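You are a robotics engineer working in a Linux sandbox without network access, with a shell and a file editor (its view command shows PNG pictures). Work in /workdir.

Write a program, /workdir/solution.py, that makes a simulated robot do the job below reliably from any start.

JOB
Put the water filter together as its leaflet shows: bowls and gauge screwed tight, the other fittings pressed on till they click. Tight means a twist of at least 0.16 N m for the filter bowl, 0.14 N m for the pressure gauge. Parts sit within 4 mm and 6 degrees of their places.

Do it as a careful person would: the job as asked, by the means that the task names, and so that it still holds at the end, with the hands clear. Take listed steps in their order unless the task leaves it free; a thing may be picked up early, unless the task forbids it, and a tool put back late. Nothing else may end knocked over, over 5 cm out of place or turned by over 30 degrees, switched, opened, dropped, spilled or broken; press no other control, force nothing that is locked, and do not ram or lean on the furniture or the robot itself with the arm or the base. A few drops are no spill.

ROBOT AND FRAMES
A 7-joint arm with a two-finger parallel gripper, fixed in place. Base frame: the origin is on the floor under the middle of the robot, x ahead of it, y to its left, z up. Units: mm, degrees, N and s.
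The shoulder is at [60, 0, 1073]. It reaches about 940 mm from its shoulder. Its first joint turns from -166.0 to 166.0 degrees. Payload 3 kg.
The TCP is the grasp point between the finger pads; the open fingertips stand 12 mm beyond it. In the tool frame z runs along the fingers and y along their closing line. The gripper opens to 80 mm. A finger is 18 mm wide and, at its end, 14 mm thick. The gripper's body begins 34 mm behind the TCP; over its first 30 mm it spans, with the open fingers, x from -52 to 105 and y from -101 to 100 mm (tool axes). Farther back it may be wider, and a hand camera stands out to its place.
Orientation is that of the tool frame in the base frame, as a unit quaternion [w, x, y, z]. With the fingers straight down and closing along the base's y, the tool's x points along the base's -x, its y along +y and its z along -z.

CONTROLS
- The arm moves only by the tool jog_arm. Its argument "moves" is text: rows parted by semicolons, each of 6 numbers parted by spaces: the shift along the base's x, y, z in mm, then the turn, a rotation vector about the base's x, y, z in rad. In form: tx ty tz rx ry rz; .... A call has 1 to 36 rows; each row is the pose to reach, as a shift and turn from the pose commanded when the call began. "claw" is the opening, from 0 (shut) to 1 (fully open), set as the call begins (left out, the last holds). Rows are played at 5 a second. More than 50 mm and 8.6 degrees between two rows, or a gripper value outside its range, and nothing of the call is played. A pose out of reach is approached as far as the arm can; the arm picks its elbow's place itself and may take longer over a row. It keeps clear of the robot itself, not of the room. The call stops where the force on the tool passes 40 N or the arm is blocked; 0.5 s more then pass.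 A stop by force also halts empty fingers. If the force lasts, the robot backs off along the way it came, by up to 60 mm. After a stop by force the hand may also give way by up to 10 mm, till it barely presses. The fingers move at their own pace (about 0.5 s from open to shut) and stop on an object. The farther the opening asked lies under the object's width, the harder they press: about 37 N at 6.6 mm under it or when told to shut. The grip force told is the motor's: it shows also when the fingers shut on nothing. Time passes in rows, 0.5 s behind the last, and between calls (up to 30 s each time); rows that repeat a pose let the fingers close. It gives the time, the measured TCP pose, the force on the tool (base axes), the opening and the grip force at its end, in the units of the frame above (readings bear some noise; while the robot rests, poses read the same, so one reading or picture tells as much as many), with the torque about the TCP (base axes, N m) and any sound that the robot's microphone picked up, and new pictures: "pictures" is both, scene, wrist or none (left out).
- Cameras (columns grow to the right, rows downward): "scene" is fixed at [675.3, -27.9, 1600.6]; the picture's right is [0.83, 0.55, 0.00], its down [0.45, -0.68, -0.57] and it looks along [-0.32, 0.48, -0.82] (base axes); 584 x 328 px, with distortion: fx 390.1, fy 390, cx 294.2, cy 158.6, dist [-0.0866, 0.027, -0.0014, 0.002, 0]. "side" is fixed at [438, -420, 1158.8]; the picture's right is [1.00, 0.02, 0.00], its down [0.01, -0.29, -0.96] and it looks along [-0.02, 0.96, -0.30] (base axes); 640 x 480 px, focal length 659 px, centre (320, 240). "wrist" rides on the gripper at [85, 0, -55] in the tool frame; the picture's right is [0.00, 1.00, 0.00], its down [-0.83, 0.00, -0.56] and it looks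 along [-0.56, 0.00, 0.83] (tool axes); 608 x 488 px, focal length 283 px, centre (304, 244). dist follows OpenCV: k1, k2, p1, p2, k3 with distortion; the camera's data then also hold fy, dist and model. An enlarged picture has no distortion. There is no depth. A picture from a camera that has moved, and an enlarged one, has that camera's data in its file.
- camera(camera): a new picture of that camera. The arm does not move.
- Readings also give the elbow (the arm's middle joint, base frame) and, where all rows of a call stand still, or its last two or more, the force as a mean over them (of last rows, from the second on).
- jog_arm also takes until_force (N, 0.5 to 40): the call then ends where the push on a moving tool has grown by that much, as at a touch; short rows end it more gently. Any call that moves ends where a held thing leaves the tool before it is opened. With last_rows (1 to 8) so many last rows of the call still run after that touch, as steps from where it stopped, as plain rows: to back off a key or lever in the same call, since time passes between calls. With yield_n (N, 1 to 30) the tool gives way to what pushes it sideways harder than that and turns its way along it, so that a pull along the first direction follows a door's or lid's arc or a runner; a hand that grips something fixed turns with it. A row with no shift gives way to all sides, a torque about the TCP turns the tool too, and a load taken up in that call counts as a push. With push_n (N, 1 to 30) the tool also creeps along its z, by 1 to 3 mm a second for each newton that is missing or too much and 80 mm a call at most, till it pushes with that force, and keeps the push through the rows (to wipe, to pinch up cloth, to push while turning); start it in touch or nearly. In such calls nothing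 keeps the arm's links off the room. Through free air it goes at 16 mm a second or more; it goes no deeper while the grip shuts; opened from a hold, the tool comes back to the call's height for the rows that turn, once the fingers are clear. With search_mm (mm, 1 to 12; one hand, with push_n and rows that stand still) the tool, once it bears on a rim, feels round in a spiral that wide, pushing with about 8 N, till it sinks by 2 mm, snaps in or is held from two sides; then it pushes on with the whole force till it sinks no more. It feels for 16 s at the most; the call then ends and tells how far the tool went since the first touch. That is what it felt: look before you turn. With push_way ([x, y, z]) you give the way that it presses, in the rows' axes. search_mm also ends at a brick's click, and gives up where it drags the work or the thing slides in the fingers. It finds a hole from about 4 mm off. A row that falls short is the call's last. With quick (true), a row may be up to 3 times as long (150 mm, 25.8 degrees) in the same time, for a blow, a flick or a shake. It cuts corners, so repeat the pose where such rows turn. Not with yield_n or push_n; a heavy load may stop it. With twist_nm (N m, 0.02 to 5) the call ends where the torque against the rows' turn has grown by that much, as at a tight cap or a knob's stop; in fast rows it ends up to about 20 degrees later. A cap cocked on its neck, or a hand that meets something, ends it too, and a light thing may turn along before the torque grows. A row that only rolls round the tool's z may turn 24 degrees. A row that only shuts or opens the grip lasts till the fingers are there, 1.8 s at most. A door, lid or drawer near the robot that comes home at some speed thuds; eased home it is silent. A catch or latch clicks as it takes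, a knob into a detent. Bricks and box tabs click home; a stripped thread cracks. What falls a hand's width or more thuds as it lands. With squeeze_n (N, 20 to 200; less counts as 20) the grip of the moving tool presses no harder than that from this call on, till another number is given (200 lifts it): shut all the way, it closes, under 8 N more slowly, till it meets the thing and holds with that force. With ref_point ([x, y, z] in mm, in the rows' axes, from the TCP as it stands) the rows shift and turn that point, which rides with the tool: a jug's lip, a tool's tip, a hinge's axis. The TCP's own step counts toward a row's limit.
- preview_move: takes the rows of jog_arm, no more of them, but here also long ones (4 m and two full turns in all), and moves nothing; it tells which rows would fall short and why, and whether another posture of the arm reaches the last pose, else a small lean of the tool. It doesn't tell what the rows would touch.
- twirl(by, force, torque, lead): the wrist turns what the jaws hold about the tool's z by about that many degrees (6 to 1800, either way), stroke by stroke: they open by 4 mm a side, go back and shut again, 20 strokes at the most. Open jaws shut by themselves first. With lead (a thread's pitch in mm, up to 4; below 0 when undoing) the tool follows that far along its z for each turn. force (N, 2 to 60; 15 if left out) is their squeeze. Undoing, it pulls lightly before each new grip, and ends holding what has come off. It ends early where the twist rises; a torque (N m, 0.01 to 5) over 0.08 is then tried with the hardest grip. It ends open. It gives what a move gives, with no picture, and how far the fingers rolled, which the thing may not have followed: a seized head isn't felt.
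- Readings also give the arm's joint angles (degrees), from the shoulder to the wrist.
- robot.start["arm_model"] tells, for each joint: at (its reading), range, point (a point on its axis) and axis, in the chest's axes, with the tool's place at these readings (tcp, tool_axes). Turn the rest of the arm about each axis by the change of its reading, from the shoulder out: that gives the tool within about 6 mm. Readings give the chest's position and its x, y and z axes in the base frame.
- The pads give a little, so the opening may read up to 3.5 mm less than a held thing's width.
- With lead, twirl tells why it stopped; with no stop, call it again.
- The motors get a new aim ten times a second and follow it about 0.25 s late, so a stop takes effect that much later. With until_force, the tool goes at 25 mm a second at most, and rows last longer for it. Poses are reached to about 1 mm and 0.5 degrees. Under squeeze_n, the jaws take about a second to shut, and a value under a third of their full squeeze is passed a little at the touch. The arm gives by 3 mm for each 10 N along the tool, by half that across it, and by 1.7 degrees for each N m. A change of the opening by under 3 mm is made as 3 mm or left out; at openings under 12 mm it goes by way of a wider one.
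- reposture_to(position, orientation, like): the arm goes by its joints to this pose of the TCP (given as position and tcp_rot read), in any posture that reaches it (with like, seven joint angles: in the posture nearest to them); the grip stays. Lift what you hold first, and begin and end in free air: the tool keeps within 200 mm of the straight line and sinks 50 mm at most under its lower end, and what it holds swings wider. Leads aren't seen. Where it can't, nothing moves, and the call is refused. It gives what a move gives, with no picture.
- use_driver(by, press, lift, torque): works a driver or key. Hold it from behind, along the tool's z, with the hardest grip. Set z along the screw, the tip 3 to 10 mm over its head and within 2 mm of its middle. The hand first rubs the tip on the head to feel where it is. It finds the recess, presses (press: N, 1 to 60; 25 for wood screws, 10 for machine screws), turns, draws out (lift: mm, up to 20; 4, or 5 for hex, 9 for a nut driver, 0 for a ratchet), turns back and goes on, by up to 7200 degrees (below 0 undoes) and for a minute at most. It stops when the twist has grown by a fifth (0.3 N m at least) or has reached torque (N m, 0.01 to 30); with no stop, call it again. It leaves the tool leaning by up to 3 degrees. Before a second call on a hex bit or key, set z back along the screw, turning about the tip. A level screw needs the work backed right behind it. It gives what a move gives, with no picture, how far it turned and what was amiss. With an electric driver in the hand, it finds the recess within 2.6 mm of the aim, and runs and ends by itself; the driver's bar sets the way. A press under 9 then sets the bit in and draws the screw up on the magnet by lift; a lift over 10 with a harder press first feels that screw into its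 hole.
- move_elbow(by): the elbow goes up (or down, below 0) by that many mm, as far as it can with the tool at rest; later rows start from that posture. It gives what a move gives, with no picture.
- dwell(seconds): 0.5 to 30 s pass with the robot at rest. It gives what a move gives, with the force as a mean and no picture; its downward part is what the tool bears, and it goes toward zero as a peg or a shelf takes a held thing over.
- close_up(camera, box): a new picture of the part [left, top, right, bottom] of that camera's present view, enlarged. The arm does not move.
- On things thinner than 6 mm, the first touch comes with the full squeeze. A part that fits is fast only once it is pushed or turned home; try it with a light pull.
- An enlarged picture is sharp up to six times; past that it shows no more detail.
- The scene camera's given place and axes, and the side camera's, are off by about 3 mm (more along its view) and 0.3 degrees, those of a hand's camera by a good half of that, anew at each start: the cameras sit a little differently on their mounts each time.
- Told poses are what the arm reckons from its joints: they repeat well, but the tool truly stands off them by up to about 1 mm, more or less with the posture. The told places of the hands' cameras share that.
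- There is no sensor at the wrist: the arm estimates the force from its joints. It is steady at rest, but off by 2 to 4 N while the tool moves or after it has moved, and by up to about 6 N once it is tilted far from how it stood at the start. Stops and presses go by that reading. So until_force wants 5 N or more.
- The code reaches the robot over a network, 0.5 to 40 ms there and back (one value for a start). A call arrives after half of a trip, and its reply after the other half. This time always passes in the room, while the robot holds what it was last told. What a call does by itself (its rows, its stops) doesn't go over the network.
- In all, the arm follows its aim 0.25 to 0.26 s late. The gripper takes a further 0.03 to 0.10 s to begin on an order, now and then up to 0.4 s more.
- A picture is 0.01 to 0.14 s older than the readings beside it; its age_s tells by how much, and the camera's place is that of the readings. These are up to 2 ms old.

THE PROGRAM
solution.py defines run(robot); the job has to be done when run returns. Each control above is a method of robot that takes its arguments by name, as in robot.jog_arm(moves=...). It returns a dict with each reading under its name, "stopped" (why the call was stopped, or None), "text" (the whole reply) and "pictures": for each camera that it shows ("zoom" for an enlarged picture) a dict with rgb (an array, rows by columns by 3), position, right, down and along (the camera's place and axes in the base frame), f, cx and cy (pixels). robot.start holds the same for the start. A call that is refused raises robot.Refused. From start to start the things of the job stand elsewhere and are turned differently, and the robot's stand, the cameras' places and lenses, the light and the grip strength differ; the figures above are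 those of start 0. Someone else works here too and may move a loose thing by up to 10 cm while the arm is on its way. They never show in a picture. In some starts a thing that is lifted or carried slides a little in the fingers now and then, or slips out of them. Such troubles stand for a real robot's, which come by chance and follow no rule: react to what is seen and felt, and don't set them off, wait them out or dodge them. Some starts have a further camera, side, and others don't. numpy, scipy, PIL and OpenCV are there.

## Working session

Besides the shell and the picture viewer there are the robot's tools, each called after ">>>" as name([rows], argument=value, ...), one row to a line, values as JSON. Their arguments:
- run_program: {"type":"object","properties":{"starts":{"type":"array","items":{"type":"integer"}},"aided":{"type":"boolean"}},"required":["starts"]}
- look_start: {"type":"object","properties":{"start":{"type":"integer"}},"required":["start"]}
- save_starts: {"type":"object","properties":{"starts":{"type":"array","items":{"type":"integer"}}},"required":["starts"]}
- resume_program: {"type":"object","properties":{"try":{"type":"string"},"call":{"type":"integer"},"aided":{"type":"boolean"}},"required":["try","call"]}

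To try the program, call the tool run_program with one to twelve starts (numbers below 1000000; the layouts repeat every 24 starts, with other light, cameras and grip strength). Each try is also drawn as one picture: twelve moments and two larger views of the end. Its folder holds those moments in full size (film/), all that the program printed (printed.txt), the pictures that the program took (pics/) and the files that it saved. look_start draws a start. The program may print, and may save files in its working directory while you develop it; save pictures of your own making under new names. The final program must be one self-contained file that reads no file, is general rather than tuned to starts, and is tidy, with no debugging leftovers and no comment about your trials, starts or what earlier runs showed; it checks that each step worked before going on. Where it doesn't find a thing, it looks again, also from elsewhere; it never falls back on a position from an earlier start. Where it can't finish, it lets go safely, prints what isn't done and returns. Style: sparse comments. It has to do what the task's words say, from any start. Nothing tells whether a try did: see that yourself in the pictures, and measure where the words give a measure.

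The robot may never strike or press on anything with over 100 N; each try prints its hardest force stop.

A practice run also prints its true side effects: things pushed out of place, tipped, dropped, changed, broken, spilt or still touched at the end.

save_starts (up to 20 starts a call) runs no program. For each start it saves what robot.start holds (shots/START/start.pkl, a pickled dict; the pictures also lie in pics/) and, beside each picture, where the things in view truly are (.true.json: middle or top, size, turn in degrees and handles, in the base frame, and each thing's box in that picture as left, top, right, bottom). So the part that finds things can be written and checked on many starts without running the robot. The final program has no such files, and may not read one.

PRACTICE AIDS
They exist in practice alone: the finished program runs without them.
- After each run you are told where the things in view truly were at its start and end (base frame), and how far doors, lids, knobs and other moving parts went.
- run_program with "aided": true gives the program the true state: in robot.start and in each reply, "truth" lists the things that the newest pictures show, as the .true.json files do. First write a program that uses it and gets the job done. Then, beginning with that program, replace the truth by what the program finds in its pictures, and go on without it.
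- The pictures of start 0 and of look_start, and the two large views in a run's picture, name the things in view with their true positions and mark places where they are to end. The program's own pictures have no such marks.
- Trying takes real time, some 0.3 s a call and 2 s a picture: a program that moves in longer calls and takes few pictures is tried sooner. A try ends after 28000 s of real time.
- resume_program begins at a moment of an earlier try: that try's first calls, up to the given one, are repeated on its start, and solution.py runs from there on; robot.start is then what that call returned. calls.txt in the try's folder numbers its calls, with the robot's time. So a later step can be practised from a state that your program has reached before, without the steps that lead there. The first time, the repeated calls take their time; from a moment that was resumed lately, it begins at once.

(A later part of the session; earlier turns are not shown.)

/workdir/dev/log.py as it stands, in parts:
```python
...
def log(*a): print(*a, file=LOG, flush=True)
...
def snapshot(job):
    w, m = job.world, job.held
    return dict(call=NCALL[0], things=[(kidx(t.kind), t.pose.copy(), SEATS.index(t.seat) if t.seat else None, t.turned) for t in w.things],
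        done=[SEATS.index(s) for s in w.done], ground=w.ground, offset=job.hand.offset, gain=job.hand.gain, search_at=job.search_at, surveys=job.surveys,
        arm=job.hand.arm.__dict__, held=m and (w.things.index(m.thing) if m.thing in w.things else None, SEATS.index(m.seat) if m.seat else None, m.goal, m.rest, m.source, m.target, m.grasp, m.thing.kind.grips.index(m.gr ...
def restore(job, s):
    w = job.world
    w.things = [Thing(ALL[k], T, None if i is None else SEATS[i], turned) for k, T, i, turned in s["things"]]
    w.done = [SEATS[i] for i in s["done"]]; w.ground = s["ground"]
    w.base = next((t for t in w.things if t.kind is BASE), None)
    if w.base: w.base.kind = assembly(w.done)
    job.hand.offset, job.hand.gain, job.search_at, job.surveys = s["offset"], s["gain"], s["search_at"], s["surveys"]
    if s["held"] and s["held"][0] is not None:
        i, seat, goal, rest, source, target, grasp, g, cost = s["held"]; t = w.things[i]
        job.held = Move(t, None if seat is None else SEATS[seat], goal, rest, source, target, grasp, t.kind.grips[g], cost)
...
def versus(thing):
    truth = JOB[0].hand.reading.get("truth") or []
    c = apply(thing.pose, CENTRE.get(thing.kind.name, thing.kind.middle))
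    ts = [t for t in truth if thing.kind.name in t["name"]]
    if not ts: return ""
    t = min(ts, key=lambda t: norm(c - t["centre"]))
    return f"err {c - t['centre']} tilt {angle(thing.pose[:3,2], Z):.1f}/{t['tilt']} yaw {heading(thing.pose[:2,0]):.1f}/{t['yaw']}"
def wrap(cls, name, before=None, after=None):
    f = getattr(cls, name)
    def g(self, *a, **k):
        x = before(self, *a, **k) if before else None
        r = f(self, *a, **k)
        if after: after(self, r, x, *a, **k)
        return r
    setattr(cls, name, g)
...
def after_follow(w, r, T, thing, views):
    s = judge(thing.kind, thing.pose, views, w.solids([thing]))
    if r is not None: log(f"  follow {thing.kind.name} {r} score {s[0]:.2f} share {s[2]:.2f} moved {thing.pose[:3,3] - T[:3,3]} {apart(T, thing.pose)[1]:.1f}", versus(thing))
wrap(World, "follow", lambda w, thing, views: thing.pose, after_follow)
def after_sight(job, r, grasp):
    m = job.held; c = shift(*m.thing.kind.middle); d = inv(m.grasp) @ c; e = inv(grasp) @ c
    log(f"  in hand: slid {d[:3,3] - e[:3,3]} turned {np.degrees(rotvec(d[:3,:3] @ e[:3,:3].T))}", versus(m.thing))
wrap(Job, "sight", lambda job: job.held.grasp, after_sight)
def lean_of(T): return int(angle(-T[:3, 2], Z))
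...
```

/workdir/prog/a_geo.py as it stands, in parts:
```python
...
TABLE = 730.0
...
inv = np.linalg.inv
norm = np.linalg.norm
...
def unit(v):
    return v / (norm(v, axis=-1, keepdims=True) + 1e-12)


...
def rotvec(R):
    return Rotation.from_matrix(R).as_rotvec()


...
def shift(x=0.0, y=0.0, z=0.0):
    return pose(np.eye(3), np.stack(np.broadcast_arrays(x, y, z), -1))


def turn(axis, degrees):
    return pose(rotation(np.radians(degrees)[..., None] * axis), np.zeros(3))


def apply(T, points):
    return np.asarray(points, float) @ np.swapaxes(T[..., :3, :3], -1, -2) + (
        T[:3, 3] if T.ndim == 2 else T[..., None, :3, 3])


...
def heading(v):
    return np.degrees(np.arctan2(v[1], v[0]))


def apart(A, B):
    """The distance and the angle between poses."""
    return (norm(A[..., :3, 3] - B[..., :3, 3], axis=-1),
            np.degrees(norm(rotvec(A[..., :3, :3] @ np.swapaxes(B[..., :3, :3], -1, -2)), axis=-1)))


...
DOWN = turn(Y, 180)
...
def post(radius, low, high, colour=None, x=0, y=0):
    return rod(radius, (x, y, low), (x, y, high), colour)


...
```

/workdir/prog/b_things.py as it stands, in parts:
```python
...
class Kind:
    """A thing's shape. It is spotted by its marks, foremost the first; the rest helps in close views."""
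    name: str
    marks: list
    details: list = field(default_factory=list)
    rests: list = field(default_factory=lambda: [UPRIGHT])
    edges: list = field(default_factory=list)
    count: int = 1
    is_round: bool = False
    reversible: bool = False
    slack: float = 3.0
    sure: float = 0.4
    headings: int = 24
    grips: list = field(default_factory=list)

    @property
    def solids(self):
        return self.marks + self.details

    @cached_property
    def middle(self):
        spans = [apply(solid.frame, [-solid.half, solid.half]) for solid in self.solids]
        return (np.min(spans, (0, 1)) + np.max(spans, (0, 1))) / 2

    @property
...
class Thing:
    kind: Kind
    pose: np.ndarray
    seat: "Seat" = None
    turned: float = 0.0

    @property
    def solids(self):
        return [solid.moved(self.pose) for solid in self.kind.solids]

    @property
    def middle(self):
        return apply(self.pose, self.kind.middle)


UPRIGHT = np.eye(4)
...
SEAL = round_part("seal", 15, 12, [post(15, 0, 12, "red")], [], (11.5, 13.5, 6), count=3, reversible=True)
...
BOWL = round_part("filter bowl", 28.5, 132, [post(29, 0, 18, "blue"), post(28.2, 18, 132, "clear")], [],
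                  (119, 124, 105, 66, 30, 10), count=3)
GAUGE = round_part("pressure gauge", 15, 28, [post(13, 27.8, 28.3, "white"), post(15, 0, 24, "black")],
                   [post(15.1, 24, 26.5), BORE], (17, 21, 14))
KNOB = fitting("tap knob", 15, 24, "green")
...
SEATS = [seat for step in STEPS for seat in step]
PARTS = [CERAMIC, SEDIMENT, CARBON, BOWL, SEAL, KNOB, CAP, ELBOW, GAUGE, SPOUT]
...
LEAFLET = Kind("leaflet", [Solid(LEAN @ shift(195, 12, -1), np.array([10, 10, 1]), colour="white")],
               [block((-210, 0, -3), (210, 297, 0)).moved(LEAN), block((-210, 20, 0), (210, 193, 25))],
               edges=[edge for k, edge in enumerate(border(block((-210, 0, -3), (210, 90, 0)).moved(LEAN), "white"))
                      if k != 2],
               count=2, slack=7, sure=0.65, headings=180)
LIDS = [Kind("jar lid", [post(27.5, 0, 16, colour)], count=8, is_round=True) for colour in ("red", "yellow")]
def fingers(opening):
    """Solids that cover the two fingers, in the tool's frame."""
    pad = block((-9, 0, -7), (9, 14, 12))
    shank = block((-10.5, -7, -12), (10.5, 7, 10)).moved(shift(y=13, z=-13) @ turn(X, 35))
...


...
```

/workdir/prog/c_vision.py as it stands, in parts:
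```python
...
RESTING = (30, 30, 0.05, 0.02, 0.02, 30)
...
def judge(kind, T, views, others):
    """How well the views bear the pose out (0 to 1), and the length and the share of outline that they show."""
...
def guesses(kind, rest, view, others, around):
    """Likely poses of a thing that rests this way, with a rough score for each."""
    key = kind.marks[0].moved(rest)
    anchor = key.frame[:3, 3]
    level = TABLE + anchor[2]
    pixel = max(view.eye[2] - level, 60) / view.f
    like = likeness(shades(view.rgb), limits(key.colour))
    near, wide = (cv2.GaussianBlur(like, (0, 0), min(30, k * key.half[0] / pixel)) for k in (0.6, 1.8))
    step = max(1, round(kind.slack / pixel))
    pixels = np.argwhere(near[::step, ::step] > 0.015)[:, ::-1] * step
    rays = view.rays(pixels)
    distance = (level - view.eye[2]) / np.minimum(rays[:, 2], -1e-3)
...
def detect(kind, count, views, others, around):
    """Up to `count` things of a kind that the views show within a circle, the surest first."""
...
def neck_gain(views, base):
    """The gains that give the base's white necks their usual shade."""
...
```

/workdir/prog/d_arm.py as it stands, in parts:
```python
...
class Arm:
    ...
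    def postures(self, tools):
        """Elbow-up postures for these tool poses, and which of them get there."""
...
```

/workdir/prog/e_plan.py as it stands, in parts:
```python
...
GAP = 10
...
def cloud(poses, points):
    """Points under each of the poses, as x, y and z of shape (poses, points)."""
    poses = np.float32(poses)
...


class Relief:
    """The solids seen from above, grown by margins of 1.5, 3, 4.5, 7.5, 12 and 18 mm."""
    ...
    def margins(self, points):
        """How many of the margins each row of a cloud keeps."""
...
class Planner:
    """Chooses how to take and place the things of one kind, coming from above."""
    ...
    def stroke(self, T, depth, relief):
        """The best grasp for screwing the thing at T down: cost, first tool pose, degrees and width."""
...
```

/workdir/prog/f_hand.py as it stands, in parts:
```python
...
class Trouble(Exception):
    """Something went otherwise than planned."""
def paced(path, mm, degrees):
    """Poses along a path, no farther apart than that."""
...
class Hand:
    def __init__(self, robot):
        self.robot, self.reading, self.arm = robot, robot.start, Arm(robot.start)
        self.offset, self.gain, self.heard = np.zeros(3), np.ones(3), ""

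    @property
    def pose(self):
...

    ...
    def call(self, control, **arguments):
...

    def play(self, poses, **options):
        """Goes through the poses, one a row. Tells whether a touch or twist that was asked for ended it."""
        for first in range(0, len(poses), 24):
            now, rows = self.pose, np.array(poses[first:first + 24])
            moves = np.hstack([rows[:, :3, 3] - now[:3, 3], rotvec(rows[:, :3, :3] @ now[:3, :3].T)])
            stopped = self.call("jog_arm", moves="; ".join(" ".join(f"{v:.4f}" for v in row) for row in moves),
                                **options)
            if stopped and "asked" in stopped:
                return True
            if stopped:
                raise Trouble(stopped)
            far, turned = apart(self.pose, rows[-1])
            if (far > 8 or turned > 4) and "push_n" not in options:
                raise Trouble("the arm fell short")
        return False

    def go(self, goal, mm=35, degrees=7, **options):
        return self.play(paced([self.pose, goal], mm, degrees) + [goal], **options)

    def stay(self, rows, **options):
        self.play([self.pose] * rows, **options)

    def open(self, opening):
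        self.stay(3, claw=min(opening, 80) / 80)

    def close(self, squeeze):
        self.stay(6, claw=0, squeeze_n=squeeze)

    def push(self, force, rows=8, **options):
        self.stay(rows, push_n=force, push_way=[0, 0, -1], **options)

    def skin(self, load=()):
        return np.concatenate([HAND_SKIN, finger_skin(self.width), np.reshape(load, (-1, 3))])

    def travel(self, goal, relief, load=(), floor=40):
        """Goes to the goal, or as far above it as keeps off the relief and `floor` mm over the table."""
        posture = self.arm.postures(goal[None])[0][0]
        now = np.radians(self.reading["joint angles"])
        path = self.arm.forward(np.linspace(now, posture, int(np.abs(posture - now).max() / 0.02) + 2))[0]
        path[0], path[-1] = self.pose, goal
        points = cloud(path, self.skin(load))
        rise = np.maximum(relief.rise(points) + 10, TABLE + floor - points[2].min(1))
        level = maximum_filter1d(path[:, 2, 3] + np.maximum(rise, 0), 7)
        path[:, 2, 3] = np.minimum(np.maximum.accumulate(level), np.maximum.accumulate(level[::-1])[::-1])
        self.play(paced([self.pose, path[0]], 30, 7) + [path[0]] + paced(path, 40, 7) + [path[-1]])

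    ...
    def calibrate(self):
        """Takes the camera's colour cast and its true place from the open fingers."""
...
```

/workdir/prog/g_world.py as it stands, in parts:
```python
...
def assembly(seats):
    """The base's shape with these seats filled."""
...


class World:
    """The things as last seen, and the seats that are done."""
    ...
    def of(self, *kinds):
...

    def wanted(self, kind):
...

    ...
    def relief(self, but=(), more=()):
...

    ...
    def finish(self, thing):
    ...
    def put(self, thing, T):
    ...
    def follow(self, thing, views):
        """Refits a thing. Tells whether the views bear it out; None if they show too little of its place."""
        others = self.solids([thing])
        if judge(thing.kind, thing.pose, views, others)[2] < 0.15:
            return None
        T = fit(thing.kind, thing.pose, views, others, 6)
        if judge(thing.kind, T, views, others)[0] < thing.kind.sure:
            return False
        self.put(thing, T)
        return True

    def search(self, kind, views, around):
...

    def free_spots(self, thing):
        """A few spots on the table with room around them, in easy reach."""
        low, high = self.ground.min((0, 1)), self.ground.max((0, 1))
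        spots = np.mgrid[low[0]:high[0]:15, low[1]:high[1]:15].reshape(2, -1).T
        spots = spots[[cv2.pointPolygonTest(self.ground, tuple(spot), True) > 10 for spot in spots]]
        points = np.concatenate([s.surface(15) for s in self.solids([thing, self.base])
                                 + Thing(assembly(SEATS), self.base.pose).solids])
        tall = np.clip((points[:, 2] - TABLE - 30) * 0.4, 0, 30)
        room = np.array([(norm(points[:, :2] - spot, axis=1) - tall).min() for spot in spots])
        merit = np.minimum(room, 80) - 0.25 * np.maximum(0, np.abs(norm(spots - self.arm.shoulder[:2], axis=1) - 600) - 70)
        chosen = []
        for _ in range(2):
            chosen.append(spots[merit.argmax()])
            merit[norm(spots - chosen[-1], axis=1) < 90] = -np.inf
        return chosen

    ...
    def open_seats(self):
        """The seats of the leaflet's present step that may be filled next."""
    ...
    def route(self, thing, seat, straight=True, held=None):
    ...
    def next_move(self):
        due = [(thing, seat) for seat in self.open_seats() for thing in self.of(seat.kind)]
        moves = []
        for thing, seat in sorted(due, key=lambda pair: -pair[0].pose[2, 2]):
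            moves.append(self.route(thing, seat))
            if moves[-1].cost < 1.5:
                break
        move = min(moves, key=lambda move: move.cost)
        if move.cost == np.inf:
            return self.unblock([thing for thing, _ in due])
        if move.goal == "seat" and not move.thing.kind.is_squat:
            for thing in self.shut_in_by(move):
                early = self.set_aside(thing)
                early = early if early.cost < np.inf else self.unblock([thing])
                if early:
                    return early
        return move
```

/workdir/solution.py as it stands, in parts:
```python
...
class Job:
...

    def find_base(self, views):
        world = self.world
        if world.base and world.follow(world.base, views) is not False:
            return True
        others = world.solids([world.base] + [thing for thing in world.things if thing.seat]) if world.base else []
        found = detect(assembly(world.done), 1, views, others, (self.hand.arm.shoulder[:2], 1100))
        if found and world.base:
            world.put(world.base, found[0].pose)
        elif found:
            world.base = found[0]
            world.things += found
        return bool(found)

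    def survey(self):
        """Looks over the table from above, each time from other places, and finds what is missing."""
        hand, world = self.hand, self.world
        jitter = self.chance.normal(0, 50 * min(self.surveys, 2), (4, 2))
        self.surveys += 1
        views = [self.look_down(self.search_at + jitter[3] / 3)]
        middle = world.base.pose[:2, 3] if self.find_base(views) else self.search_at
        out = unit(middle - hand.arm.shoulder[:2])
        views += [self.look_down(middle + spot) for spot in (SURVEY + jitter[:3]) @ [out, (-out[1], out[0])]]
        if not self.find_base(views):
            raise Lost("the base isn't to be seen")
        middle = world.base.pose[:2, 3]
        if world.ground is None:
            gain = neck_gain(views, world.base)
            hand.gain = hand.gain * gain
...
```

View /workdir/tmp/t.png

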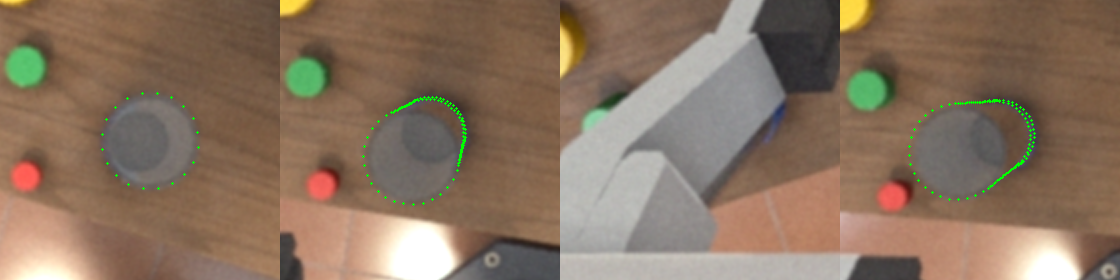

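```bash
cd /workdir && export OMP_NUM_THREADS=1 && python3 - <<'EOF'
def sub(f,a,b,cnt=1):
    s=open(f).read(); assert a in s,(f,a); open(f,'w').write(s.replace(a,b,cnt))
sub('prog/b_things.py','''    turned: float = 0.0
''','''    turned: float = 0.0
    doubted: bool = False
''')
sub('prog/b_things.py','''    """A thing's shape. It is spotted by its marks, foremost the first; the rest helps in close views."""''',
'''    """A thing's shape. It is spotted by its marks, foremost the first, or `top` when upright."""''')
sub('prog/b_things.py','''    grips: list = field(default_factory=list)

''','''    grips: list = field(default_factory=list)
    top: Solid = None

''')
sub('prog/b_things.py','''                  (119, 124, 105, 66, 30, 10), count=3)
''','''                  (119, 124, 105, 66, 30, 10), count=3)
BOWL.top = post(28.2, 131, 132, "clear")
''')
sub('prog/c_vision.py','''    key = kind.marks[0].moved(rest)
''','''    key = (kind.top if kind.top and rest is UPRIGHT else kind.marks[0]).moved(rest)
''')
# hand
s=open('prog/f_hand.py').read()
a=s.index('    def play(self'); b=s.index('    def skin(self')
s=s[:a]+'''    def play(self, poses, **options):
        """Goes through the poses, one a row. Tells whether a touch or twist that was asked for ended it."""
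        for first in range(0, len(poses), 36):
            start, rows = self.aim, np.array(poses[first:first + 36])
            moves = np.hstack([rows[:, :3, 3] - start[:3, 3], rotvec(rows[:, :3, :3] @ start[:3, :3].T)])
            stopped = self.call("jog_arm", moves="; ".join(" ".join(f"{v:.4f}" for v in row) for row in moves),
                                **options)
            far, turned = apart(self.pose, rows[-1])
            self.aim = self.pose if stopped or far > 1.2 or turned > 1 else rows[-1]
            if "push_n" in options:
                return False
            if stopped and "asked" in stopped:
                return True
            if stopped or far > 8 or turned > 4:
                raise Trouble(stopped or "the arm fell short")
        return False

    def rise(self, mm):
        self.play(paced([self.aim, shift(z=mm) @ self.aim], 20, 7))

    def descend(self, goal, mm, force):
        """Goes across to stand over the goal, then down till a touch. Tells how high above it that was."""
        above = shift(z=self.aim[2, 3] - goal[2, 3]) @ goal
        self.play(paced([self.aim, above], 5, 2) + paced([above, goal], mm, 2), until_force=force)
        return self.pose[2, 3] - goal[2, 3]

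    def stay(self, rows, **options):
        self.play([self.aim] * rows, **options)

    def open(self, opening):
        self.stay(1, claw=min(opening, 80) / 80)

    def close(self, squeeze):
        self.stay(4, claw=0, squeeze_n=squeeze)

    def push(self, force, rows=8, **options):
        self.stay(rows, push_n=force, push_way=[0, 0, -1], **options)

'''+s[b:]
s=s.replace('''        self.offset, self.gain, self.heard = np.zeros(3), np.ones(3), ""
''','''        self.aim, self.offset, self.gain, self.heard = self.pose, np.zeros(3), np.ones(3), ""
''')
s=s.replace("path[0], path[-1] = self.pose, goal","path[0], path[-1] = self.aim, goal").replace("paced([self.pose, path[0]], 30, 7) + [path[0]] + paced(path, 40, 7) + [path[-1]]","paced([self.aim, path[0]], 30, 7) + [path[0]] + paced(path, 40, 7)")
open('prog/f_hand.py','w').write(s)
sub('prog/g_world.py','''        if judge(thing.kind, T, views, others)[0] < thing.kind.sure:
            return False''','''        if judge(thing.kind, T, views, others)[0] < thing.kind.sure * (1 if apart(T, thing.pose)[0] > 3 else 0.5):
            return False''')
EOF
cat > prog/h_job.py <<'EOF'
# ---------------------------------------------------------------- the job

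IN_HAND = (3, 0.5, 3, 1, 6, 6)
LOOSELY_IN_HAND = (3, 2, 3, 10, 10, 10)
ON_SEAT = (0.7, 0.7, 4, 0.5, 0.5, 5)
SURVEY = np.array([(-70, 230), (-70, -190), (-130, 10)])


class Job:
    def __init__(self, robot):
        self.hand = Hand(robot)
        self.world = World(self.hand.arm)
        self.held = None
        self.troubles = 0
        self.chance = np.random.default_rng(0)
        scene = robot.start["pictures"]["scene"]
        eye, along = np.array(scene["position"]), np.array(scene["along"])
        self.search_at = (eye + along * (TABLE - eye[2]) / along[2])[:2]

    def travel(self, goal, floor=40):
        but, load = [], ()
        if self.held:
            but, load = [self.held.thing], apply(inv(self.held.grasp), skin(self.held.thing.kind.solids, 8))
        self.hand.travel(goal, self.world.relief(but), load, floor)

    def look(self):
        view = self.hand.look()
        if self.held:
            self.held.thing.pose = self.hand.pose @ inv(self.held.grasp)
        return view

    def look_down(self, spot):
        shoulder = self.hand.arm.shoulder[:2]
        out = unit(spot - shoulder) * np.clip(norm(spot - shoulder), 450, 680)
        camera = shift(*shoulder + out, TABLE + 460) @ turn(Z, heading(out) + 165) @ turn(Y, 34) @ DOWN
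        self.travel(camera @ shift(-85, 0, 55), floor=150 if self.held else 300)
        return self.look()

    def survey(self):
        """Looks over the table from above, from other places after each trouble, and takes stock."""
        hand, world = self.hand, self.world
        jitter = self.chance.normal(0, 40 * np.clip(self.troubles - 1, 0, 2), (4, 2))
        views = [self.look_down(self.search_at + jitter[3])]
        middle = world.base.pose[:2, 3] if world.find_base(views) else self.search_at
        out = unit(middle - hand.arm.shoulder[:2])
        views += [self.look_down(middle + spot) for spot in (SURVEY + jitter[:3]) @ [out, (-out[1], out[0])]]
        if not world.find_base(views):
            raise Trouble("the base isn't to be seen")
        if world.ground is None:
            gain = neck_gain(views, world.base)
            hand.gain = hand.gain * gain
            for view in views:
                view.rgb *= gain
        world.take_stock(views, self.held and self.held.thing)
        missing = [kind.name for kind in PARTS if world.wanted(kind) > 0]
        if missing and self.troubles < 3:
            raise Trouble("not to be seen: " + ", ".join(missing))
        self.search_at = None
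        if self.held:
            move = world.route(self.held.thing, self.held.seat, self.held.goal == "seat", self.held)
            self.held = move if move.cost < np.inf else self.held

    def confirm(self, thing, views):
        """Refits a thing. A first doubt calls for a survey; what that has borne out is believed."""
        seen = self.world.follow(thing, views)
        if seen is False and not thing.doubted:
            thing.doubted = True
            raise Trouble(f"the {thing.kind.name} isn't where it was")
        thing.doubted = False

    def check_room(self, tool, thing):
        points = cloud(shift(z=[2]) @ tool, self.hand.skin())
        if not self.hand.arm.postures(tool[None])[1][0] or not self.world.relief([thing]).margins(points)[0]:
            raise Trouble(f"no room for the hand at the {thing.kind.name}")

    def straddle(self, thing, tool, width):
        """Brings the open fingers around a thing, to `tool` if it is still where it was."""
        hand, world = self.hand, self.world
        grasp = inv(thing.pose) @ tool
        hand.open(width + GAP)
        hover = shift(z=max(60, Relief(thing.solids).rise(cloud(tool[None], hand.skin()))[0])) @ tool
        self.travel(hover)
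        if hand.pose[2, 3] > hover[2, 3] + 20 and hand.descend(hover, 5, 10) > 5:
            raise Trouble("something is in the hand's way")
        self.confirm(world.base if thing.seat else thing, [self.look()])
        tool = thing.pose @ grasp
        self.check_room(tool, thing)
        if hand.descend(tool, 5, 8) > 2:
            raise Trouble(f"the fingers met something at the {thing.kind.name}")
        return tool

    def grip(self, thing, width):
        self.hand.close(20 if thing.kind is SEAL else 200)
        if not -6 < self.hand.width - width < 3:
            self.hand.open(width + GAP)
            raise Trouble(f"the {thing.kind.name} wasn't caught")

    def let_go(self, width):
        self.hand.open(width + GAP)
        self.held = None
        self.hand.rise(60)

    def take(self, move):
        tool = self.straddle(move.thing, move.source @ move.grasp, move.grip.width)
        self.grip(move.thing, move.grip.width)
        off = inv(tool) @ self.hand.pose
        move.grasp = move.grasp @ shift(off[0, 3], 0, off[2, 3]) @ turn(Y, np.degrees(rotvec(off[:3, :3])[1]))
        self.held, move.thing.seat = move, None

    def see_hold(self, views):
        """Finds whether the held thing has slid or turned in the fingers."""
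        move = self.held
        thing, kind, others = move.thing, move.thing.kind, self.world.solids([move.thing])
        across = move.grasp[:3, 1]
        squash = np.eye(4)
        if kind.is_round:
            squash[:3, :3] += (self.hand.width / move.grip.width - 1) * np.outer(across, across)
        jaws = thing.pose @ pose(np.stack([np.cross(across, Z), across, Z], 1), move.grasp[:3, 3])
        spread, frame = (IN_HAND, jaws) if move.grip.exact else (LOOSELY_IN_HAND, self.hand.pose)
        T = fit(kind, thing.pose @ squash, views, others, 6, spread, frame)
        seen = judge(kind, T, views, others)[0] > kind.sure
        T, points = T @ inv(squash), skin(kind.solids, 8)
        if seen and norm(apply(T, points) - apply(thing.pose, points), axis=1).max() > 2.5 * kind.is_round:
            thing.pose, move.grasp = T, inv(T) @ self.hand.pose

    def lower(self, tool):
        """Lowers the held thing till it bears, feeling for its post if it comes down beside that."""
        hand = self.hand
        for _ in range(3):
            if hand.descend(shift(z=-2) @ tool, 3, 6) < 6:
                return
            hand.push(10, search_mm=5)
            if hand.pose[2, 3] - tool[2, 3] < 4:
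                return
            tool = shift(*(hand.pose - tool)[:2, 3]) @ tool
        raise Trouble(f"the {self.held.thing.kind.name} doesn't go on")

    def press(self):
        hand = self.hand
        for force in (10, 17, 24, 30, 30):
            if "snap" not in hand.heard:
                hand.push(force)
        hand.push(2, rows=5)
        if "snap" not in hand.heard:
            raise Trouble(f"the {self.held.thing.kind.name} doesn't click")

    def deliver(self):
        hand, world, move = self.hand, self.world, self.held
        thing, seat, on_table = move.thing, move.seat, move.goal == "table"
        height = 30 if on_table else seat.lead_in - seat.thread + 10
        base = world.base.pose
        self.travel(shift(z=height) @ move.target @ move.grasp)
        for last in (False, True):
            views = [self.look()]
            self.see_hold(views)
            if not on_table:
                self.confirm(world.base, views)
            moved = UPRIGHT if on_table else world.base.pose @ inv(base)
            tool = moved @ move.target @ move.grasp
            self.check_room(tool, thing)
            if last or hand.pose[2, 3] < tool[2, 3] + height + 25:
                break
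            if hand.descend(shift(z=height) @ tool, 5, 8) > 5:
                raise Trouble(f"the {thing.kind.name} met something")
        hand.heard = ""
        if not on_table:
            self.lower(tool)
        elif hand.descend(shift(z=-1) @ tool, 3, 6) > 8:
            raise Trouble(f"the {thing.kind.name} met something")
        if move.goal == "seat" and seat.clicks:
            self.press()
        self.let_go(move.grip.width)
        thing.pose, thing.seat, thing.turned = moved @ move.rest, None if on_table else seat, 0
        if move.goal == "seat" and not seat.turns:
            self.inspect(thing)

    def inspect(self, thing):
        """Looks whether a thing sits in its place."""
        world, views = self.world, [self.look()]
        self.confirm(world.base, views)
        others, place = world.solids([thing]), world.base.pose @ thing.seat.place
        T = fit(thing.kind, place, views, others, 6, ON_SEAT, place)
        score, _, share = judge(thing.kind, T, views, others)
        if not thing.seat.clicks and not thing.seat.turns and share > 0.3:
            if score < 0.2:
                thing.seat = None
                raise Trouble(f"the {thing.kind.name} isn't in its place")
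            if T[2, 3] > place[2, 3] + 4:
                thing.pose = T
                raise Trouble(f"the {thing.kind.name} sits too high")
        world.finish(thing)

    def screw(self, thing):
        """Turns a thing down stroke by stroke, slowly near the end, till it resists two grips in a row."""
        hand, seat = self.hand, thing.seat
        cost, first, span, width = Planner(hand.arm, thing.kind).stroke(
            thing.pose, seat.thread, self.world.relief([thing]))
        if cost == np.inf:
            raise Trouble(f"no room to turn the {thing.kind.name}")
        first = self.straddle(thing, first, width)
        axis, full, stops, gone = shift(*thing.pose[:3, 3]), 360 * seat.turns, 0, 0

        def helix(degrees, turned):
            depth = seat.thread * np.minimum(turned / full, 1)
            return list(axis @ shift(z=-depth) @ turn(Z, -degrees) @ inv(axis) @ first)

        while stops < 2:
            if thing.turned > 1.5 * full:
                raise Trouble(f"the {thing.kind.name} doesn't tighten")
            if gone:
                hand.open(width + GAP)
                hand.play(helix(np.linspace(gone, 0, int(gone / 7.5) + 2)[1:], thing.turned))
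            self.grip(thing, width)
            fast = np.clip(full - 60 - thing.turned, 0, span) * (not stops)
            angles = np.r_[np.arange(0, fast, 7.5), np.arange(fast, span, 1.5), span][1:]
            stopped = hand.play(helix(angles, thing.turned + angles + 60), twist_nm=0.45)
            gone = apart(hand.pose, first)[1]
            stops = (stops + 1 if gone < 10 else 1) if stopped else 0
            thing.turned += gone
        self.let_go(width)
        self.inspect(thing)

    def advance(self):
        world, done = self.world, len(self.world.done)
        waiting = [thing for thing in world.things if thing.seat and thing.seat.turns]
        if self.search_at is not None:
            self.survey()
        elif self.held:
            self.deliver()
        elif waiting:
            self.screw(waiting[0])
        else:
            move = world.next_move()
            if move is None:
                raise Trouble(f"no way to take the {world.open_seats()[0].kind.name}")
            self.take(move)
        self.troubles *= len(world.done) == done

    def recover(self):
        """Gets the hand clear after a trouble, and has the table surveyed."""
        hand, move = self.hand, self.held
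        self.troubles += 1
        if self.search_at is None:
            self.search_at = hand.pose[:2, 3]
        hand.stay(3)
        if move and hand.width < move.grip.width - 7:
            self.world.things.remove(move.thing)
            self.held = None
        if not self.held and hand.reading["grip_force"] > 5:
            hand.open(hand.width + GAP)
        if hand.pose[2, 3] < TABLE + 300:
            hand.rise(50)


def run(robot):
    job = Job(robot)
    job.hand.calibrate()
    while job.world.open_seats() and job.troubles < 8:
        try:
            job.advance()
        except Trouble as trouble:
            print("Trouble:", trouble)
            job.recover()
    job.hand.rise(80)
    left = [seat.kind.name for seat in SEATS if seat not in job.world.done]
    print("Not done: " + ", ".join(left) if left else "The filter is put together.")
EOF
python3 - <<'EOF'
def sub(f,a,b,cnt=1):
    s=open(f).read(); assert a in s,(f,a); open(f,'w').write(s.replace(a,b,cnt))
sub('/workdir/prog/g_world.py','''    def free_spots(self''','''    def find_base(self, views):
        if self.base and self.follow(self.base, views) is not False:
            return True
        others = self.solids([thing for thing in self.things if thing.seat or thing is self.base])
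        found = detect(assembly(self.done), 1, views, others, (self.arm.shoulder[:2], 1100))
        if found and self.base:
            self.put(self.base, found[0].pose)
        elif found:
            self.base = found[0]
            self.things += found
        return bool(found)

    def take_stock(self, views, held):
        """Forgets the loose things that have gone, and searches around the base for what is missing."""
        middle, first = self.base.pose[:2, 3], self.ground is None
        if first:
            self.search(LEAFLET, views, (middle + 450 * unit(middle - self.arm.shoulder[:2]), 700))
        gone = [thing for thing in self.of(*LIDS, *PARTS)
                if not thing.seat and thing is not held and self.follow(thing, views) is False]
        self.things = [thing for thing in self.things if thing not in gone]
        for kind in [lid for lid in LIDS if first or any(thing.kind is lid for thing in gone)] + PARTS:
            self.search(kind, views, (middle, 520))
        if first:
            self.ground = cv2.convexHull(np.float32(
                [thing.pose[:2, 3] if thing.kind is LEAFLET else thing.middle[:2] for thing in self.things]))

    def free_spots(self''')
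sub('/workdir/prog/g_world.py','''        move = min(moves, key=lambda move: move.cost)
        if move.cost == np.inf:''','''        move = min(moves, key=lambda move: move.cost, default=None)
        if not move or move.cost == np.inf:''')
s=open('/workdir/dev/log.py').read()
s=s.replace('surveys=job.surveys','troubles=job.troubles').replace('job.surveys = s["offset"], s["gain"], s["search_at"], s["surveys"]','job.troubles = s["offset"], s["gain"], s["search_at"], s["troubles"]')
s=s.replace('def after_sight(job, r, grasp):','def after_sight(job, r, grasp, views):').replace('wrap(Job, "sight", lambda job: job.held.grasp, after_sight)','wrap(Job, "see_hold", lambda job, views: job.held.grasp, after_sight)')
s=s.replace('''    if r is not None: log(f"  follow''','''    if r is False or len(views) == 1: log(f"  follow''')
s+='''
_fit = fit
def fit(kind, T, views, others, reach, spread=RESTING, frame=None):
    R = _fit(kind, T, views, others, reach, spread, frame)
    if spread in (IN_HAND, LOOSELY_IN_HAND, ON_SEAT):
        s = judge(kind, R, views, others); d = inv(frame) @ R @ inv(T) @ frame
        log(f"  fit {'seat' if spread is ON_SEAT else 'hand'} {kind.name} score {s[0]:.2f} share {s[2]:.2f} by {d[:3,3]} {np.degrees(rotvec(d[:3,:3]))}", versus(Thing(kind, R)) if spread is ON_SEAT else "")
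    return R
'''
s=s.replace("""    log(f"  in hand: slid""","""    log("  in hand:", versus(m.thing)) if m.grasp is grasp else log(f"  in hand: SLID""")
open('/workdir/dev/log.py','w').write(s)
EOF
python3 t12.py | tail -1; ./build.sh dev/log.py
```

```text
[(array([199.29, 512.04, 730.  ]), (np.float64(0.5112112349638632), np.float64(796.5189266368425), np.float64(2.0358725193342195)))]
```

>>> run_program(starts=[0,3,5], aided=true)

```text
start 0: the program ran to its end; ended at 1046 s after 447 calls; force stops 0; side effects: none; picture: runs/021_start0/film.png
truly, at the start (base frame, mm): filter base middle [495.0, 502.0, 770.0], turned -45.0 degrees; cartridge seal middle [585.0, 605.0, 736.0], turned -55.0 degrees; sediment cartridge middle [394.0, 775.0, 777.0], turned -69.0 degrees; cartridge seal middle [317.0, 581.0, 736.0], turned 133.0 degrees; carbon cartridge middle [296.0, 528.0, 777.0], turned 125.0 degrees; cartridge seal middle [647.0, 545.0, 736.0], turned -104.0 degrees; ceramic cartridge middle [221.0, 416.0, 777.0], turned -96.0 degrees; filter bowl middle [731.0, 458.0, 758.0], turned 122.0 degrees; filter bowl middle [666.0, 370.0, 758.0], turned -35.0 degrees; filter bowl middle [554.0, 288.0, 758.0], turned 130.0 degrees; inlet elbow middle [350.0, 373.0, 740.0], turned -155.0 degrees; pressure gauge middle [392.0, 426.0, 744.0], turned 144.0 degrees; drain cap middle [107.0, 531.0, 740.0], turned -15.0 degrees; tap knob middle [147.0, 607.0, 742.0], turned -176.0 degrees; filter spout middle [491.0, 214.0, 815.0], turned -31.0 degrees
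truly, at the end (base frame, mm): filter base middle [495.0, 499.0, 770.0], turned -47.0 degrees; cartridge seal middle [457.0, 579.0, 784.0], turned 49.0 degrees; sediment cartridge middle [457.0, 579.0, 837.0], turned -131.0 degrees; cartridge seal middle [572.0, 454.0, 784.0], turned -108.0 degrees; carbon cartridge middle [514.0, 516.0, 837.0], turned 138.0 degrees; cartridge seal middle [514.0, 516.0, 784.0], turned 60.0 degrees; ceramic cartridge middle [572.0, 454.0, 837.0], turned 22.0 degrees; filter bowl middle [572.0, 454.0, 828.0], turned -21.0 degrees; filter bowl middle [457.0, 579.0, 828.0], turned -152.0 degrees; filter bowl middle [514.0, 516.0, 828.0], turned -107.0 degrees; inlet elbow middle [389.0, 551.0, 778.0], turned -39.0 degrees; pressure gauge middle [429.0, 508.0, 776.0], turned 142.0 degrees; drain cap middle [465.0, 470.0, 772.0], turned 133.0 degrees; tap knob middle [500.0, 432.0, 774.0], turned 1.0 degrees; filter spout middle [555.0, 372.0, 836.0], turned -47.0 degrees; spout holder middle [487.0, 216.0, 743.0], turned -31.0 degrees
The filter is put together.

start 3: the program ran to its end; ended at 382 s after 168 calls; force stops 0; side effects: none; picture: runs/021_start3/film.png
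truly, at the start (base frame, mm): filter base middle [467.0, 597.0, 770.0], turned -48.0 degrees; cartridge seal middle [353.0, 790.0, 736.0], turned 53.0 degrees; sediment cartridge middle [328.0, 544.0, 777.0], turned -52.0 degrees; cartridge seal middle [298.0, 668.0, 736.0], turned -164.0 degrees; carbon cartridge middle [511.0, 767.0, 777.0], turned -124.0 degrees; cartridge seal middle [291.0, 484.0, 736.0], turned 152.0 degrees; ceramic cartridge middle [239.0, 706.0, 777.0], turned -136.0 degrees; filter bowl middle [699.0, 540.0, 758.0], turned 121.0 degrees; filter bowl middle [666.0, 398.0, 758.0], turned -64.0 degrees; filter bowl middle [604.0, 323.0, 796.0], turned 38.0 degrees; inlet elbow middle [251.0, 598.0, 740.0], turned -63.0 degrees; pressure gauge middle [165.0, 592.0, 744.0], turned 99.0 degrees; drain cap middle [538.0, 418.0, 740.0], turned 50.0 degrees; tap knob middle [354.0, 443.0, 742.0], turned -99.0 degrees; filter spout middle [475.0, 310.0, 815.0], turned -59.0 degrees; jar lid middle [173.0, 754.0, 738.0], turned 45.0 degrees
truly, at the end (base frame, mm): filter base middle [466.0, 596.0, 770.0], turned -48.0 degrees; cartridge seal middle [542.0, 550.0, 784.0], turned 65.0 degrees; sediment cartridge middle [430.0, 677.0, 837.0], turned -99.0 degrees; cartridge seal middle [485.0, 614.0, 784.0], turned 44.0 degrees; carbon cartridge middle [511.0, 767.0, 777.0], turned -124.0 degrees; cartridge seal middle [429.0, 677.0, 784.0], turned 150.0 degrees; ceramic cartridge middle [542.0, 550.0, 837.0], turned -95.0 degrees; filter bowl middle [699.0, 540.0, 758.0], turned 121.0 degrees; filter bowl middle [666.0, 398.0, 758.0], turned -64.0 degrees; filter bowl middle [604.0, 323.0, 796.0], turned 38.0 degrees; inlet elbow middle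 [251.0, 598.0, 740.0], turned -63.0 degrees; pressure gauge middle [165.0, 592.0, 744.0], turned 99.0 degrees; drain cap middle [538.0, 418.0, 740.0], turned 50.0 degrees; tap knob middle [354.0, 443.0, 742.0], turned -99.0 degrees; filter spout middle [475.0, 310.0, 815.0], turned -59.0 degrees; water filter leaflet middle [701.0, 791.0, 863.0], turned -48.0 degrees
Trouble: no room for the hand at the carbon cartridge
Trouble: no room for the hand at the carbon cartridge
Trouble: no room for the hand at the carbon cartridge
Trouble: no room for the hand at the carbon cartridge
Trouble: no room for the hand at the carbon cartridge
Trouble: no room for the hand at the carbon cartridge
Trouble: no room for the hand at the carbon cartridge
Trouble: no room for the hand at the carbon cartridge
Not done: carbon cartridge, filter bowl, filter bowl, filter bowl, pressure gauge, tap knob, drain cap, inlet elbow, spout

start 5: the program ran to its end; ended at 998 s after 434 calls; force stops 0; side effects: none; picture: runs/021_start5/film.png
truly, at the start (base frame, mm): filter base middle [460.0, 467.0, 770.0], turned -45.0 degrees; cartridge seal middle [568.0, 321.0, 736.0], turned 131.0 degrees; sediment cartridge middle [273.0, 557.0, 777.0], turned 111.0 degrees; cartridge seal middle [443.0, 661.0, 736.0], turned 34.0 degrees; carbon cartridge middle [352.0, 606.0, 777.0], turned 45.0 degrees; cartridge seal middle [296.0, 666.0, 736.0], turned 46.0 degrees; ceramic cartridge middle [337.0, 800.0, 777.0], turned 70.0 degrees; filter bowl middle [718.0, 348.0, 758.0], turned -123.0 degrees; filter bowl middle [630.0, 481.0, 758.0], turned -76.0 degrees; filter bowl middle [333.0, 269.0, 758.0], turned -21.0 degrees; inlet elbow middle [206.0, 422.0,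 740.0], turned -146.0 degrees; pressure gauge middle [295.0, 391.0, 744.0], turned 72.0 degrees; drain cap middle [165.0, 548.0, 740.0], turned 169.0 degrees; tap knob middle [220.0, 620.0, 742.0], turned 35.0 degrees; filter spout middle [459.0, 198.0, 815.0], turned -43.0 degrees; jar lid middle [137.0, 648.0, 738.0], turned 45.0 degrees
truly, at the end (base frame, mm): filter base middle [456.0, 456.0, 770.0], turned -45.0 degrees; cartridge seal middle [414.0, 534.0, 784.0], turned 122.0 degrees; sediment cartridge middle [415.0, 534.0, 837.0], turned 125.0 degrees; cartridge seal middle [474.0, 474.0, 784.0], turned 4.0 degrees; carbon cartridge middle [474.0, 474.0, 837.0], turned 30.0 degrees; cartridge seal middle [534.0, 415.0, 784.0], turned -59.0 degrees; ceramic cartridge middle [534.0, 415.0, 837.0], turned 56.0 degrees; filter bowl middle [474.0, 475.0, 828.0], turned -90.0 degrees; filter bowl middle [414.0, 535.0, 828.0], turned 0.0 degrees; filter bowl middle [535.0, 415.0, 828.0], turned -45.0 degrees; inlet elbow middle [347.0, 504.0, 778.0], turned -39.0 degrees; pressure gauge middle [389.0, 463.0, 776.0], turned 27.0 degrees; drain cap middle [426.0, 427.0, 772.0], turned -27.0 degrees; tap knob middle [463.0, 390.0, 774.0], turned -174.0 degrees; filter spout middle [521.0, 333.0, 836.0], turned -45.0 degrees; spout holder middle [457.0, 200.0, 743.0], turned -43.0 degrees
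The filter is put together.
```

```bash
cd /workdir && grep -v "^    #" runs/021_start0/log.txt | grep -v "^\[" | cut -c1-140 | sed 's/ -0\. / 0 /g; s/ 0\. / 0 /g; s/  */ /g' | awk 'NR<=24 || /gauge/{p=1} NR>24&&!g{p=0} /take pressure/{g=1;p=1} p'
```

```text
survey
 missing [] leaflets 2
take seal at [584.9 603.8 736. ] -> seat cost 1.1 lean 15,14 grip 0
 follow seal True score 0.91 share 1.00 moved [-0.7 0.1 0 ] 0.0 err [-0.8 -1.1 0 ] tilt 0.0/0 yaw -0.0/-55.0
deliver seal seat
 fit hand seal score 0.86 share 0.63 by [ 1.3 -0.2 -1.6] [-0.2 3.3 0 ] 
 in hand: SLID [-1. -0.2 1.2] turned [0.2 3.3 0.1] err [ 1.2 -1.2 -1.4] tilt 3.3/0 yaw -45.0/50.0
 follow filter base True score 0.70 share 0.54 moved [ 0.2 0.5 0 ] 0.0 err [ 0.4 -0.7 0 ] tilt 0.0/0 yaw -44.8/-45.0
 follow filter base True score 0.75 share 0.69 moved [-0.1 -0.4 0 ] 0.1 err [ 0.3 -1.1 0 ] tilt 0.0/0 yaw -44.9/-45.0
 fit seat seal score 0.79 share 0.56 by [ 0.2 -0.1 -1.4] [ 0 0 -0.] err [ 0.5 -0.9 -1.3] tilt 0.0/0 yaw -44.9/51.0
take seal at [647.7 544.4 736. ] -> seat cost 1.6 lean 14,14 grip 0
 follow seal True score 0.91 share 1.00 moved [-1.4 0 0 ] 0.0 err [-0.7 -0.6 0 ] tilt 0.0/0 yaw -0.0/-104.0
deliver seal seat
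 fit hand seal score 0.86 share 0.63 by [ 0.8 -0.3 -1.1] [-0.2 3.6 0 ] 
 in hand: err [ 0.8 -0.2 0.4] tilt 0.2/0 yaw 0.4/62.0
 follow filter base True score 0.83 share 0.86 moved [-0.1 0.4 0 ] 0.0 err [ 0.2 -0.7 0.1] tilt 0.0/0 yaw -44.9/-45.0
 follow filter base True score 0.82 share 0.87 moved [-0.2 0.2 0 ] 0.0 err [ 0 -0.5 0.1] tilt 0.0/0 yaw -44.9/-45.0
 fit seat seal score 0.77 share 0.45 by [-0.1 0.3 -1.7] [-0. 0 -0.] err [ 0.6 -0.8 -1.6] tilt 0.0/0 yaw -44.9/62.0
take seal at [317. 579.7 736. ] -> seat cost 2.0 lean 7,7 grip 0
 follow seal True score 0.91 share 1.00 moved [ 0.1 1.6 0 ] 0.0 err [ 0.1 0.2 0 ] tilt 0.0/0 yaw 0.0/133.0
deliver seal seat
 fit hand seal score 0.79 share 0.51 by [1.4 0.6 0.4] [ 0.3 4.9 0 ] 
 in hand: err [-0. -0.8 -0.1] tilt 0.2/0 yaw 149.7/-107.0
 follow filter base True score 0.49 share 0.49 moved [-0.7 -0.5 0 ] 0.0 err [-0.7 -1. 0.1] tilt 0.0/0 yaw -44.9/-45.0
take pressure gauge at [392.7 424.6 744.1] -> seat cost 1.7 lean 22,22 grip 0
 follow pressure gauge True score 0.84 share 0.64 moved [-0.3 1.4 0 ] 0.0 err [ 0.4 0 0.1] tilt 0.0/0 yaw -0.0/144.0
deliver pressure gauge seat
 fit hand pressure gauge score 0.73 share 0.27 by [-0.6 0.4 0.5] [0. 0.6 0 ] 
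 in hand: err [ 0.2 0 0.1] tilt 0.1/0 yaw 58.4/142.0
 follow filter base True score 0.73 share 0.36 moved [ 3.6 -0.7 0.1] 1.4 err [ 0.3 -0.4 0.1] tilt 0.0/0 yaw -48.1/-48.0
 fit hand pressure gauge score 0.68 share 0.27 by [-0.4 0.3 0.1] [-0.9 0.5 0 ] 
 in hand: err [ 0.2 0.2 -0.2] tilt 0.1/0 yaw 57.0/141.0
 follow filter base True score 0.69 share 0.21 moved [-0.2 0 0 ] 0.0 err [ 0 -0.4 0.2] tilt 0.0/0 yaw -48.1/-48.0
screw pressure gauge
 follow filter base True score 0.70 share 0.32 moved [-0.2 -0.3 0.1] 0.3 err [-0.1 -0.7 0.2] tilt 0.0/0 yaw -47.9/-48.0
 follow filter base True score 0.70 share 0.30 moved [-0.5 -0.1 0.1] 0.0 err [-0.6 0.2 0.3] tilt 0.0/0 yaw -47.8/-48.0
 fit seat pressure gauge score 0.83 share 0.35 by [-0. -0.6 1. ] [-0.4 0 0 ] err [-1. -0.9 1.3] tilt 0.3/0 yaw -47.8/141.0
 screwed 1074
take tap knob at [146.8 604.9 741.9] -> seat cost 2.0 lean 22,22 grip 0
 follow tap knob True score 0.82 share 0.57 moved [-0.6 1.4 0 ] 0.0 err [-0.8 -0.7 -0.1] tilt 0.0/0 yaw 0.0/-176.0
deliver tap knob seat
 fit hand tap knob score 0.87 share 0.36 by [ 7.1 0.2 -3.5] [-0.1 8. 0 ] 
 in hand: SLID [-3.7 0.2 5.6] turned [ 0.1 8. 0 ] err [ 3. 5.1 -4.4] tilt 7.9/0 yaw 57.5/2.0
 follow filter base True score 0.68 share 0.41 moved [-0.5 -0.4 0 ] 0.1 err [-1.1 -0.3 0.3] tilt 0.0/0 yaw -47.9/-48.0
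 fit hand tap knob score 0.87 share 0.35 by [-2.8 0.5 0.9] [0.3 2.2 0 ] 
 in hand: SLID [ 2.6 0.5 -2.1] turned [-0.3 2.2 0.1] err [ 0.4 3.2 -2.2] tilt 2.2/8 yaw 57.1/1.0
 follow filter base True score 0.55 share 0.29 moved [-0.1 0.3 0.1] 0.1 err [-1.2 0 0.4] tilt 0.0/0 yaw -47.8/-48.0
 follow filter base True score 0.63 share 0.39 moved [-0.2 -0.5 0 ] 0.1 err [-1.5 -0.5 0.4] tilt 0.0/0 yaw -47.9/-48.0
 fit seat tap knob score 0.89 share 0.37 by [-0.2 -0.8 0.7] [-0. 0.2 0 ] err [-1.5 -1.6 1. ] tilt 0.2/0 yaw -47.9/0.0
take drain cap at [107.7 529.6 739.9] -> seat cost 4.4 lean 22,22 grip 0
 follow drain cap True score 0.90 share 0.55 moved [-1.9 0 0 ] 0.0 err [-1.2 -1.4 -0.1] tilt 0.0/0 yaw 0.0/-15.0
deliver drain cap seat
 fit hand drain cap score 0.45 share 0.29 by [-2.3 0.2 0.1] [-0.1 0 0 ] 
 in hand: err [0.9 0.1 0.1] tilt 0.1/0 yaw 42.2/132.0
 follow filter base True score 0.70 share 0.39 moved [ 0.5 0 0 ] 0.1 err [-1. -0.5 0.4] tilt 0.0/0 yaw -47.9/-48.0
 fit hand drain cap score 0.80 share 0.28 by [-3. 0.3 0.7] [0.1 0.5 0 ] 
 in hand: SLID [ 2.6 0.3 -1.7] turned [-0.1 0.5 0.1] err [-1.5 -1.9 0.1] tilt 0.6/0 yaw 42.2/132.0
 follow filter base True score 0.58 share 0.23 moved [-0.1 -0.1 0.1] 0.0 err [-1. -0.5 0.5] tilt 0.0/0 yaw -47.8/-48.0
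 follow filter base True score 0.69 share 0.31 moved [0. 0.1 0.1] 0.1 err [-0. -0.4 0.5] tilt 0.0/0 yaw -47.8/-48.0
 fit seat drain cap score 0.84 share 0.30 by [-0.1 -0.1 0.6] [ 0 -0.1 0 ] err [-0.3 -0.7 1. ] tilt 0.1/0 yaw -47.8/133.0
take inlet elbow at [349.4 371. 740. ] -> table cost 10.9 lean 44,30 grip 4
 follow inlet elbow True score 0.90 share 0.66 moved [-0.6 1. 0 ] 0.3 err [-1.3 -0.9 0 ] tilt 90.0/91 yaw 25.6/-155.0
deliver inlet elbow table
 fit hand inlet elbow score 0.75 share 0.51 by [-1.7 -0.8 1.8] [-3. 2.3 -3.7] 
 in hand: SLID [-1.1 -0.3 1.7] turned [-3. 2.3 -3.7] err [-0.8 -2.3 -0.9] tilt 18.1/17 yaw -176.1/-1.0
take inlet elbow at [212.7 513.1 746. ] -> seat cost 2.8 lean 22,22 grip 1
 follow inlet elbow True score 0.91 share 0.66 moved [ 3.4 12.4 0 ] 2.4 err [-0.8 -0.2 0 ] tilt 0.0/0 yaw 177.6/-2.0
deliver inlet elbow seat
 fit hand inlet elbow score 0.71 share 0.48 by [ 1.1 0.1 -0.3] [ 0 1.9 -6.1] 
 in hand: SLID [-0.6 0 0.6] turned [2.3 1.9 5.7] err [ 1.1 0.4 -0.6] tilt 2.3/1 yaw 126.4/-47.0
 follow filter base True score 0.74 share 0.32 moved [ 0.5 -0.2 0.1] 0.0 err [ 0.5 -0.6 0.6] tilt 0.0/0 yaw -47.8/-48.0
 fit hand inlet elbow score 0.66 share 0.42 by [-0. 0.2 0.1] [-0.7 -0.9 -1.3] 
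 in hand: SLID [-0.1 0 -0.1] turned [ 1.2 -0.9 0.9] err [ 1.1 0.6 -0.3] tilt 0.9/2 yaw 130.8/-41.0
 follow filter base True score 0.65 share 0.16 moved [-0.3 0 0.1] 0.0 err [ 0.2 -0.6 0.7] tilt 0.0/0 yaw -47.8/-48.0
 follow filter base True score 0.71 share 0.23 moved [-1.3 -1. 0 ] 0.8 err [-0.1 -0.6 0.7] tilt 0.0/0 yaw -46.9/-47.0
 fit seat inlet elbow score 0.87 share 0.35 by [ 0.1 0.1 -0.1] [-0.1 0.2 6.5] err [-1.3 -0.7 0.6] tilt 0.3/0 yaw 139.6/-39.0
take spout at [490.8 213.1 814.4] -> seat cost 0.2 lean 0,0 grip 0
 follow spout True score 0.56 share 0.77 moved [-0.4 0.7 0 ] 0.0 err [-0.1 -0.5 -0.5] tilt 0.0/1 yaw -30.3/-31.0
deliver spout seat
 fit hand spout score 0.61 share 0.51 by [ 6.6 -0.1 0 ] [ 0 3.8 -0.9] 
 in hand: SLID [-3.5 -0.5 1.8] turned [-0. 3.8 0.9] err [ 2.8 -3.8 -2.3] tilt 3.9/1 yaw -47.7/-47.0
 follow filter base True score 0.57 share 0.21 moved [-0.2 -0.2 0 ] 0.1 err [-0.2 -0.8 0.7] tilt 0.0/0 yaw -47.1/-47.0
 follow filter base True score 0.57 share 0.21 moved [-0.2 0.1 0 ] 0.0 err [-0.4 -0.7 0.7] tilt 0.0/0 yaw -47.0/-47.0
 fit seat spout score 0.50 share 0.77 by [0.7 0.2 0.9] [ 0 0.5 -0.2] err [ 0.9 -1.1 0.5] tilt 0.4/0 yaw -47.2/-47.0
```

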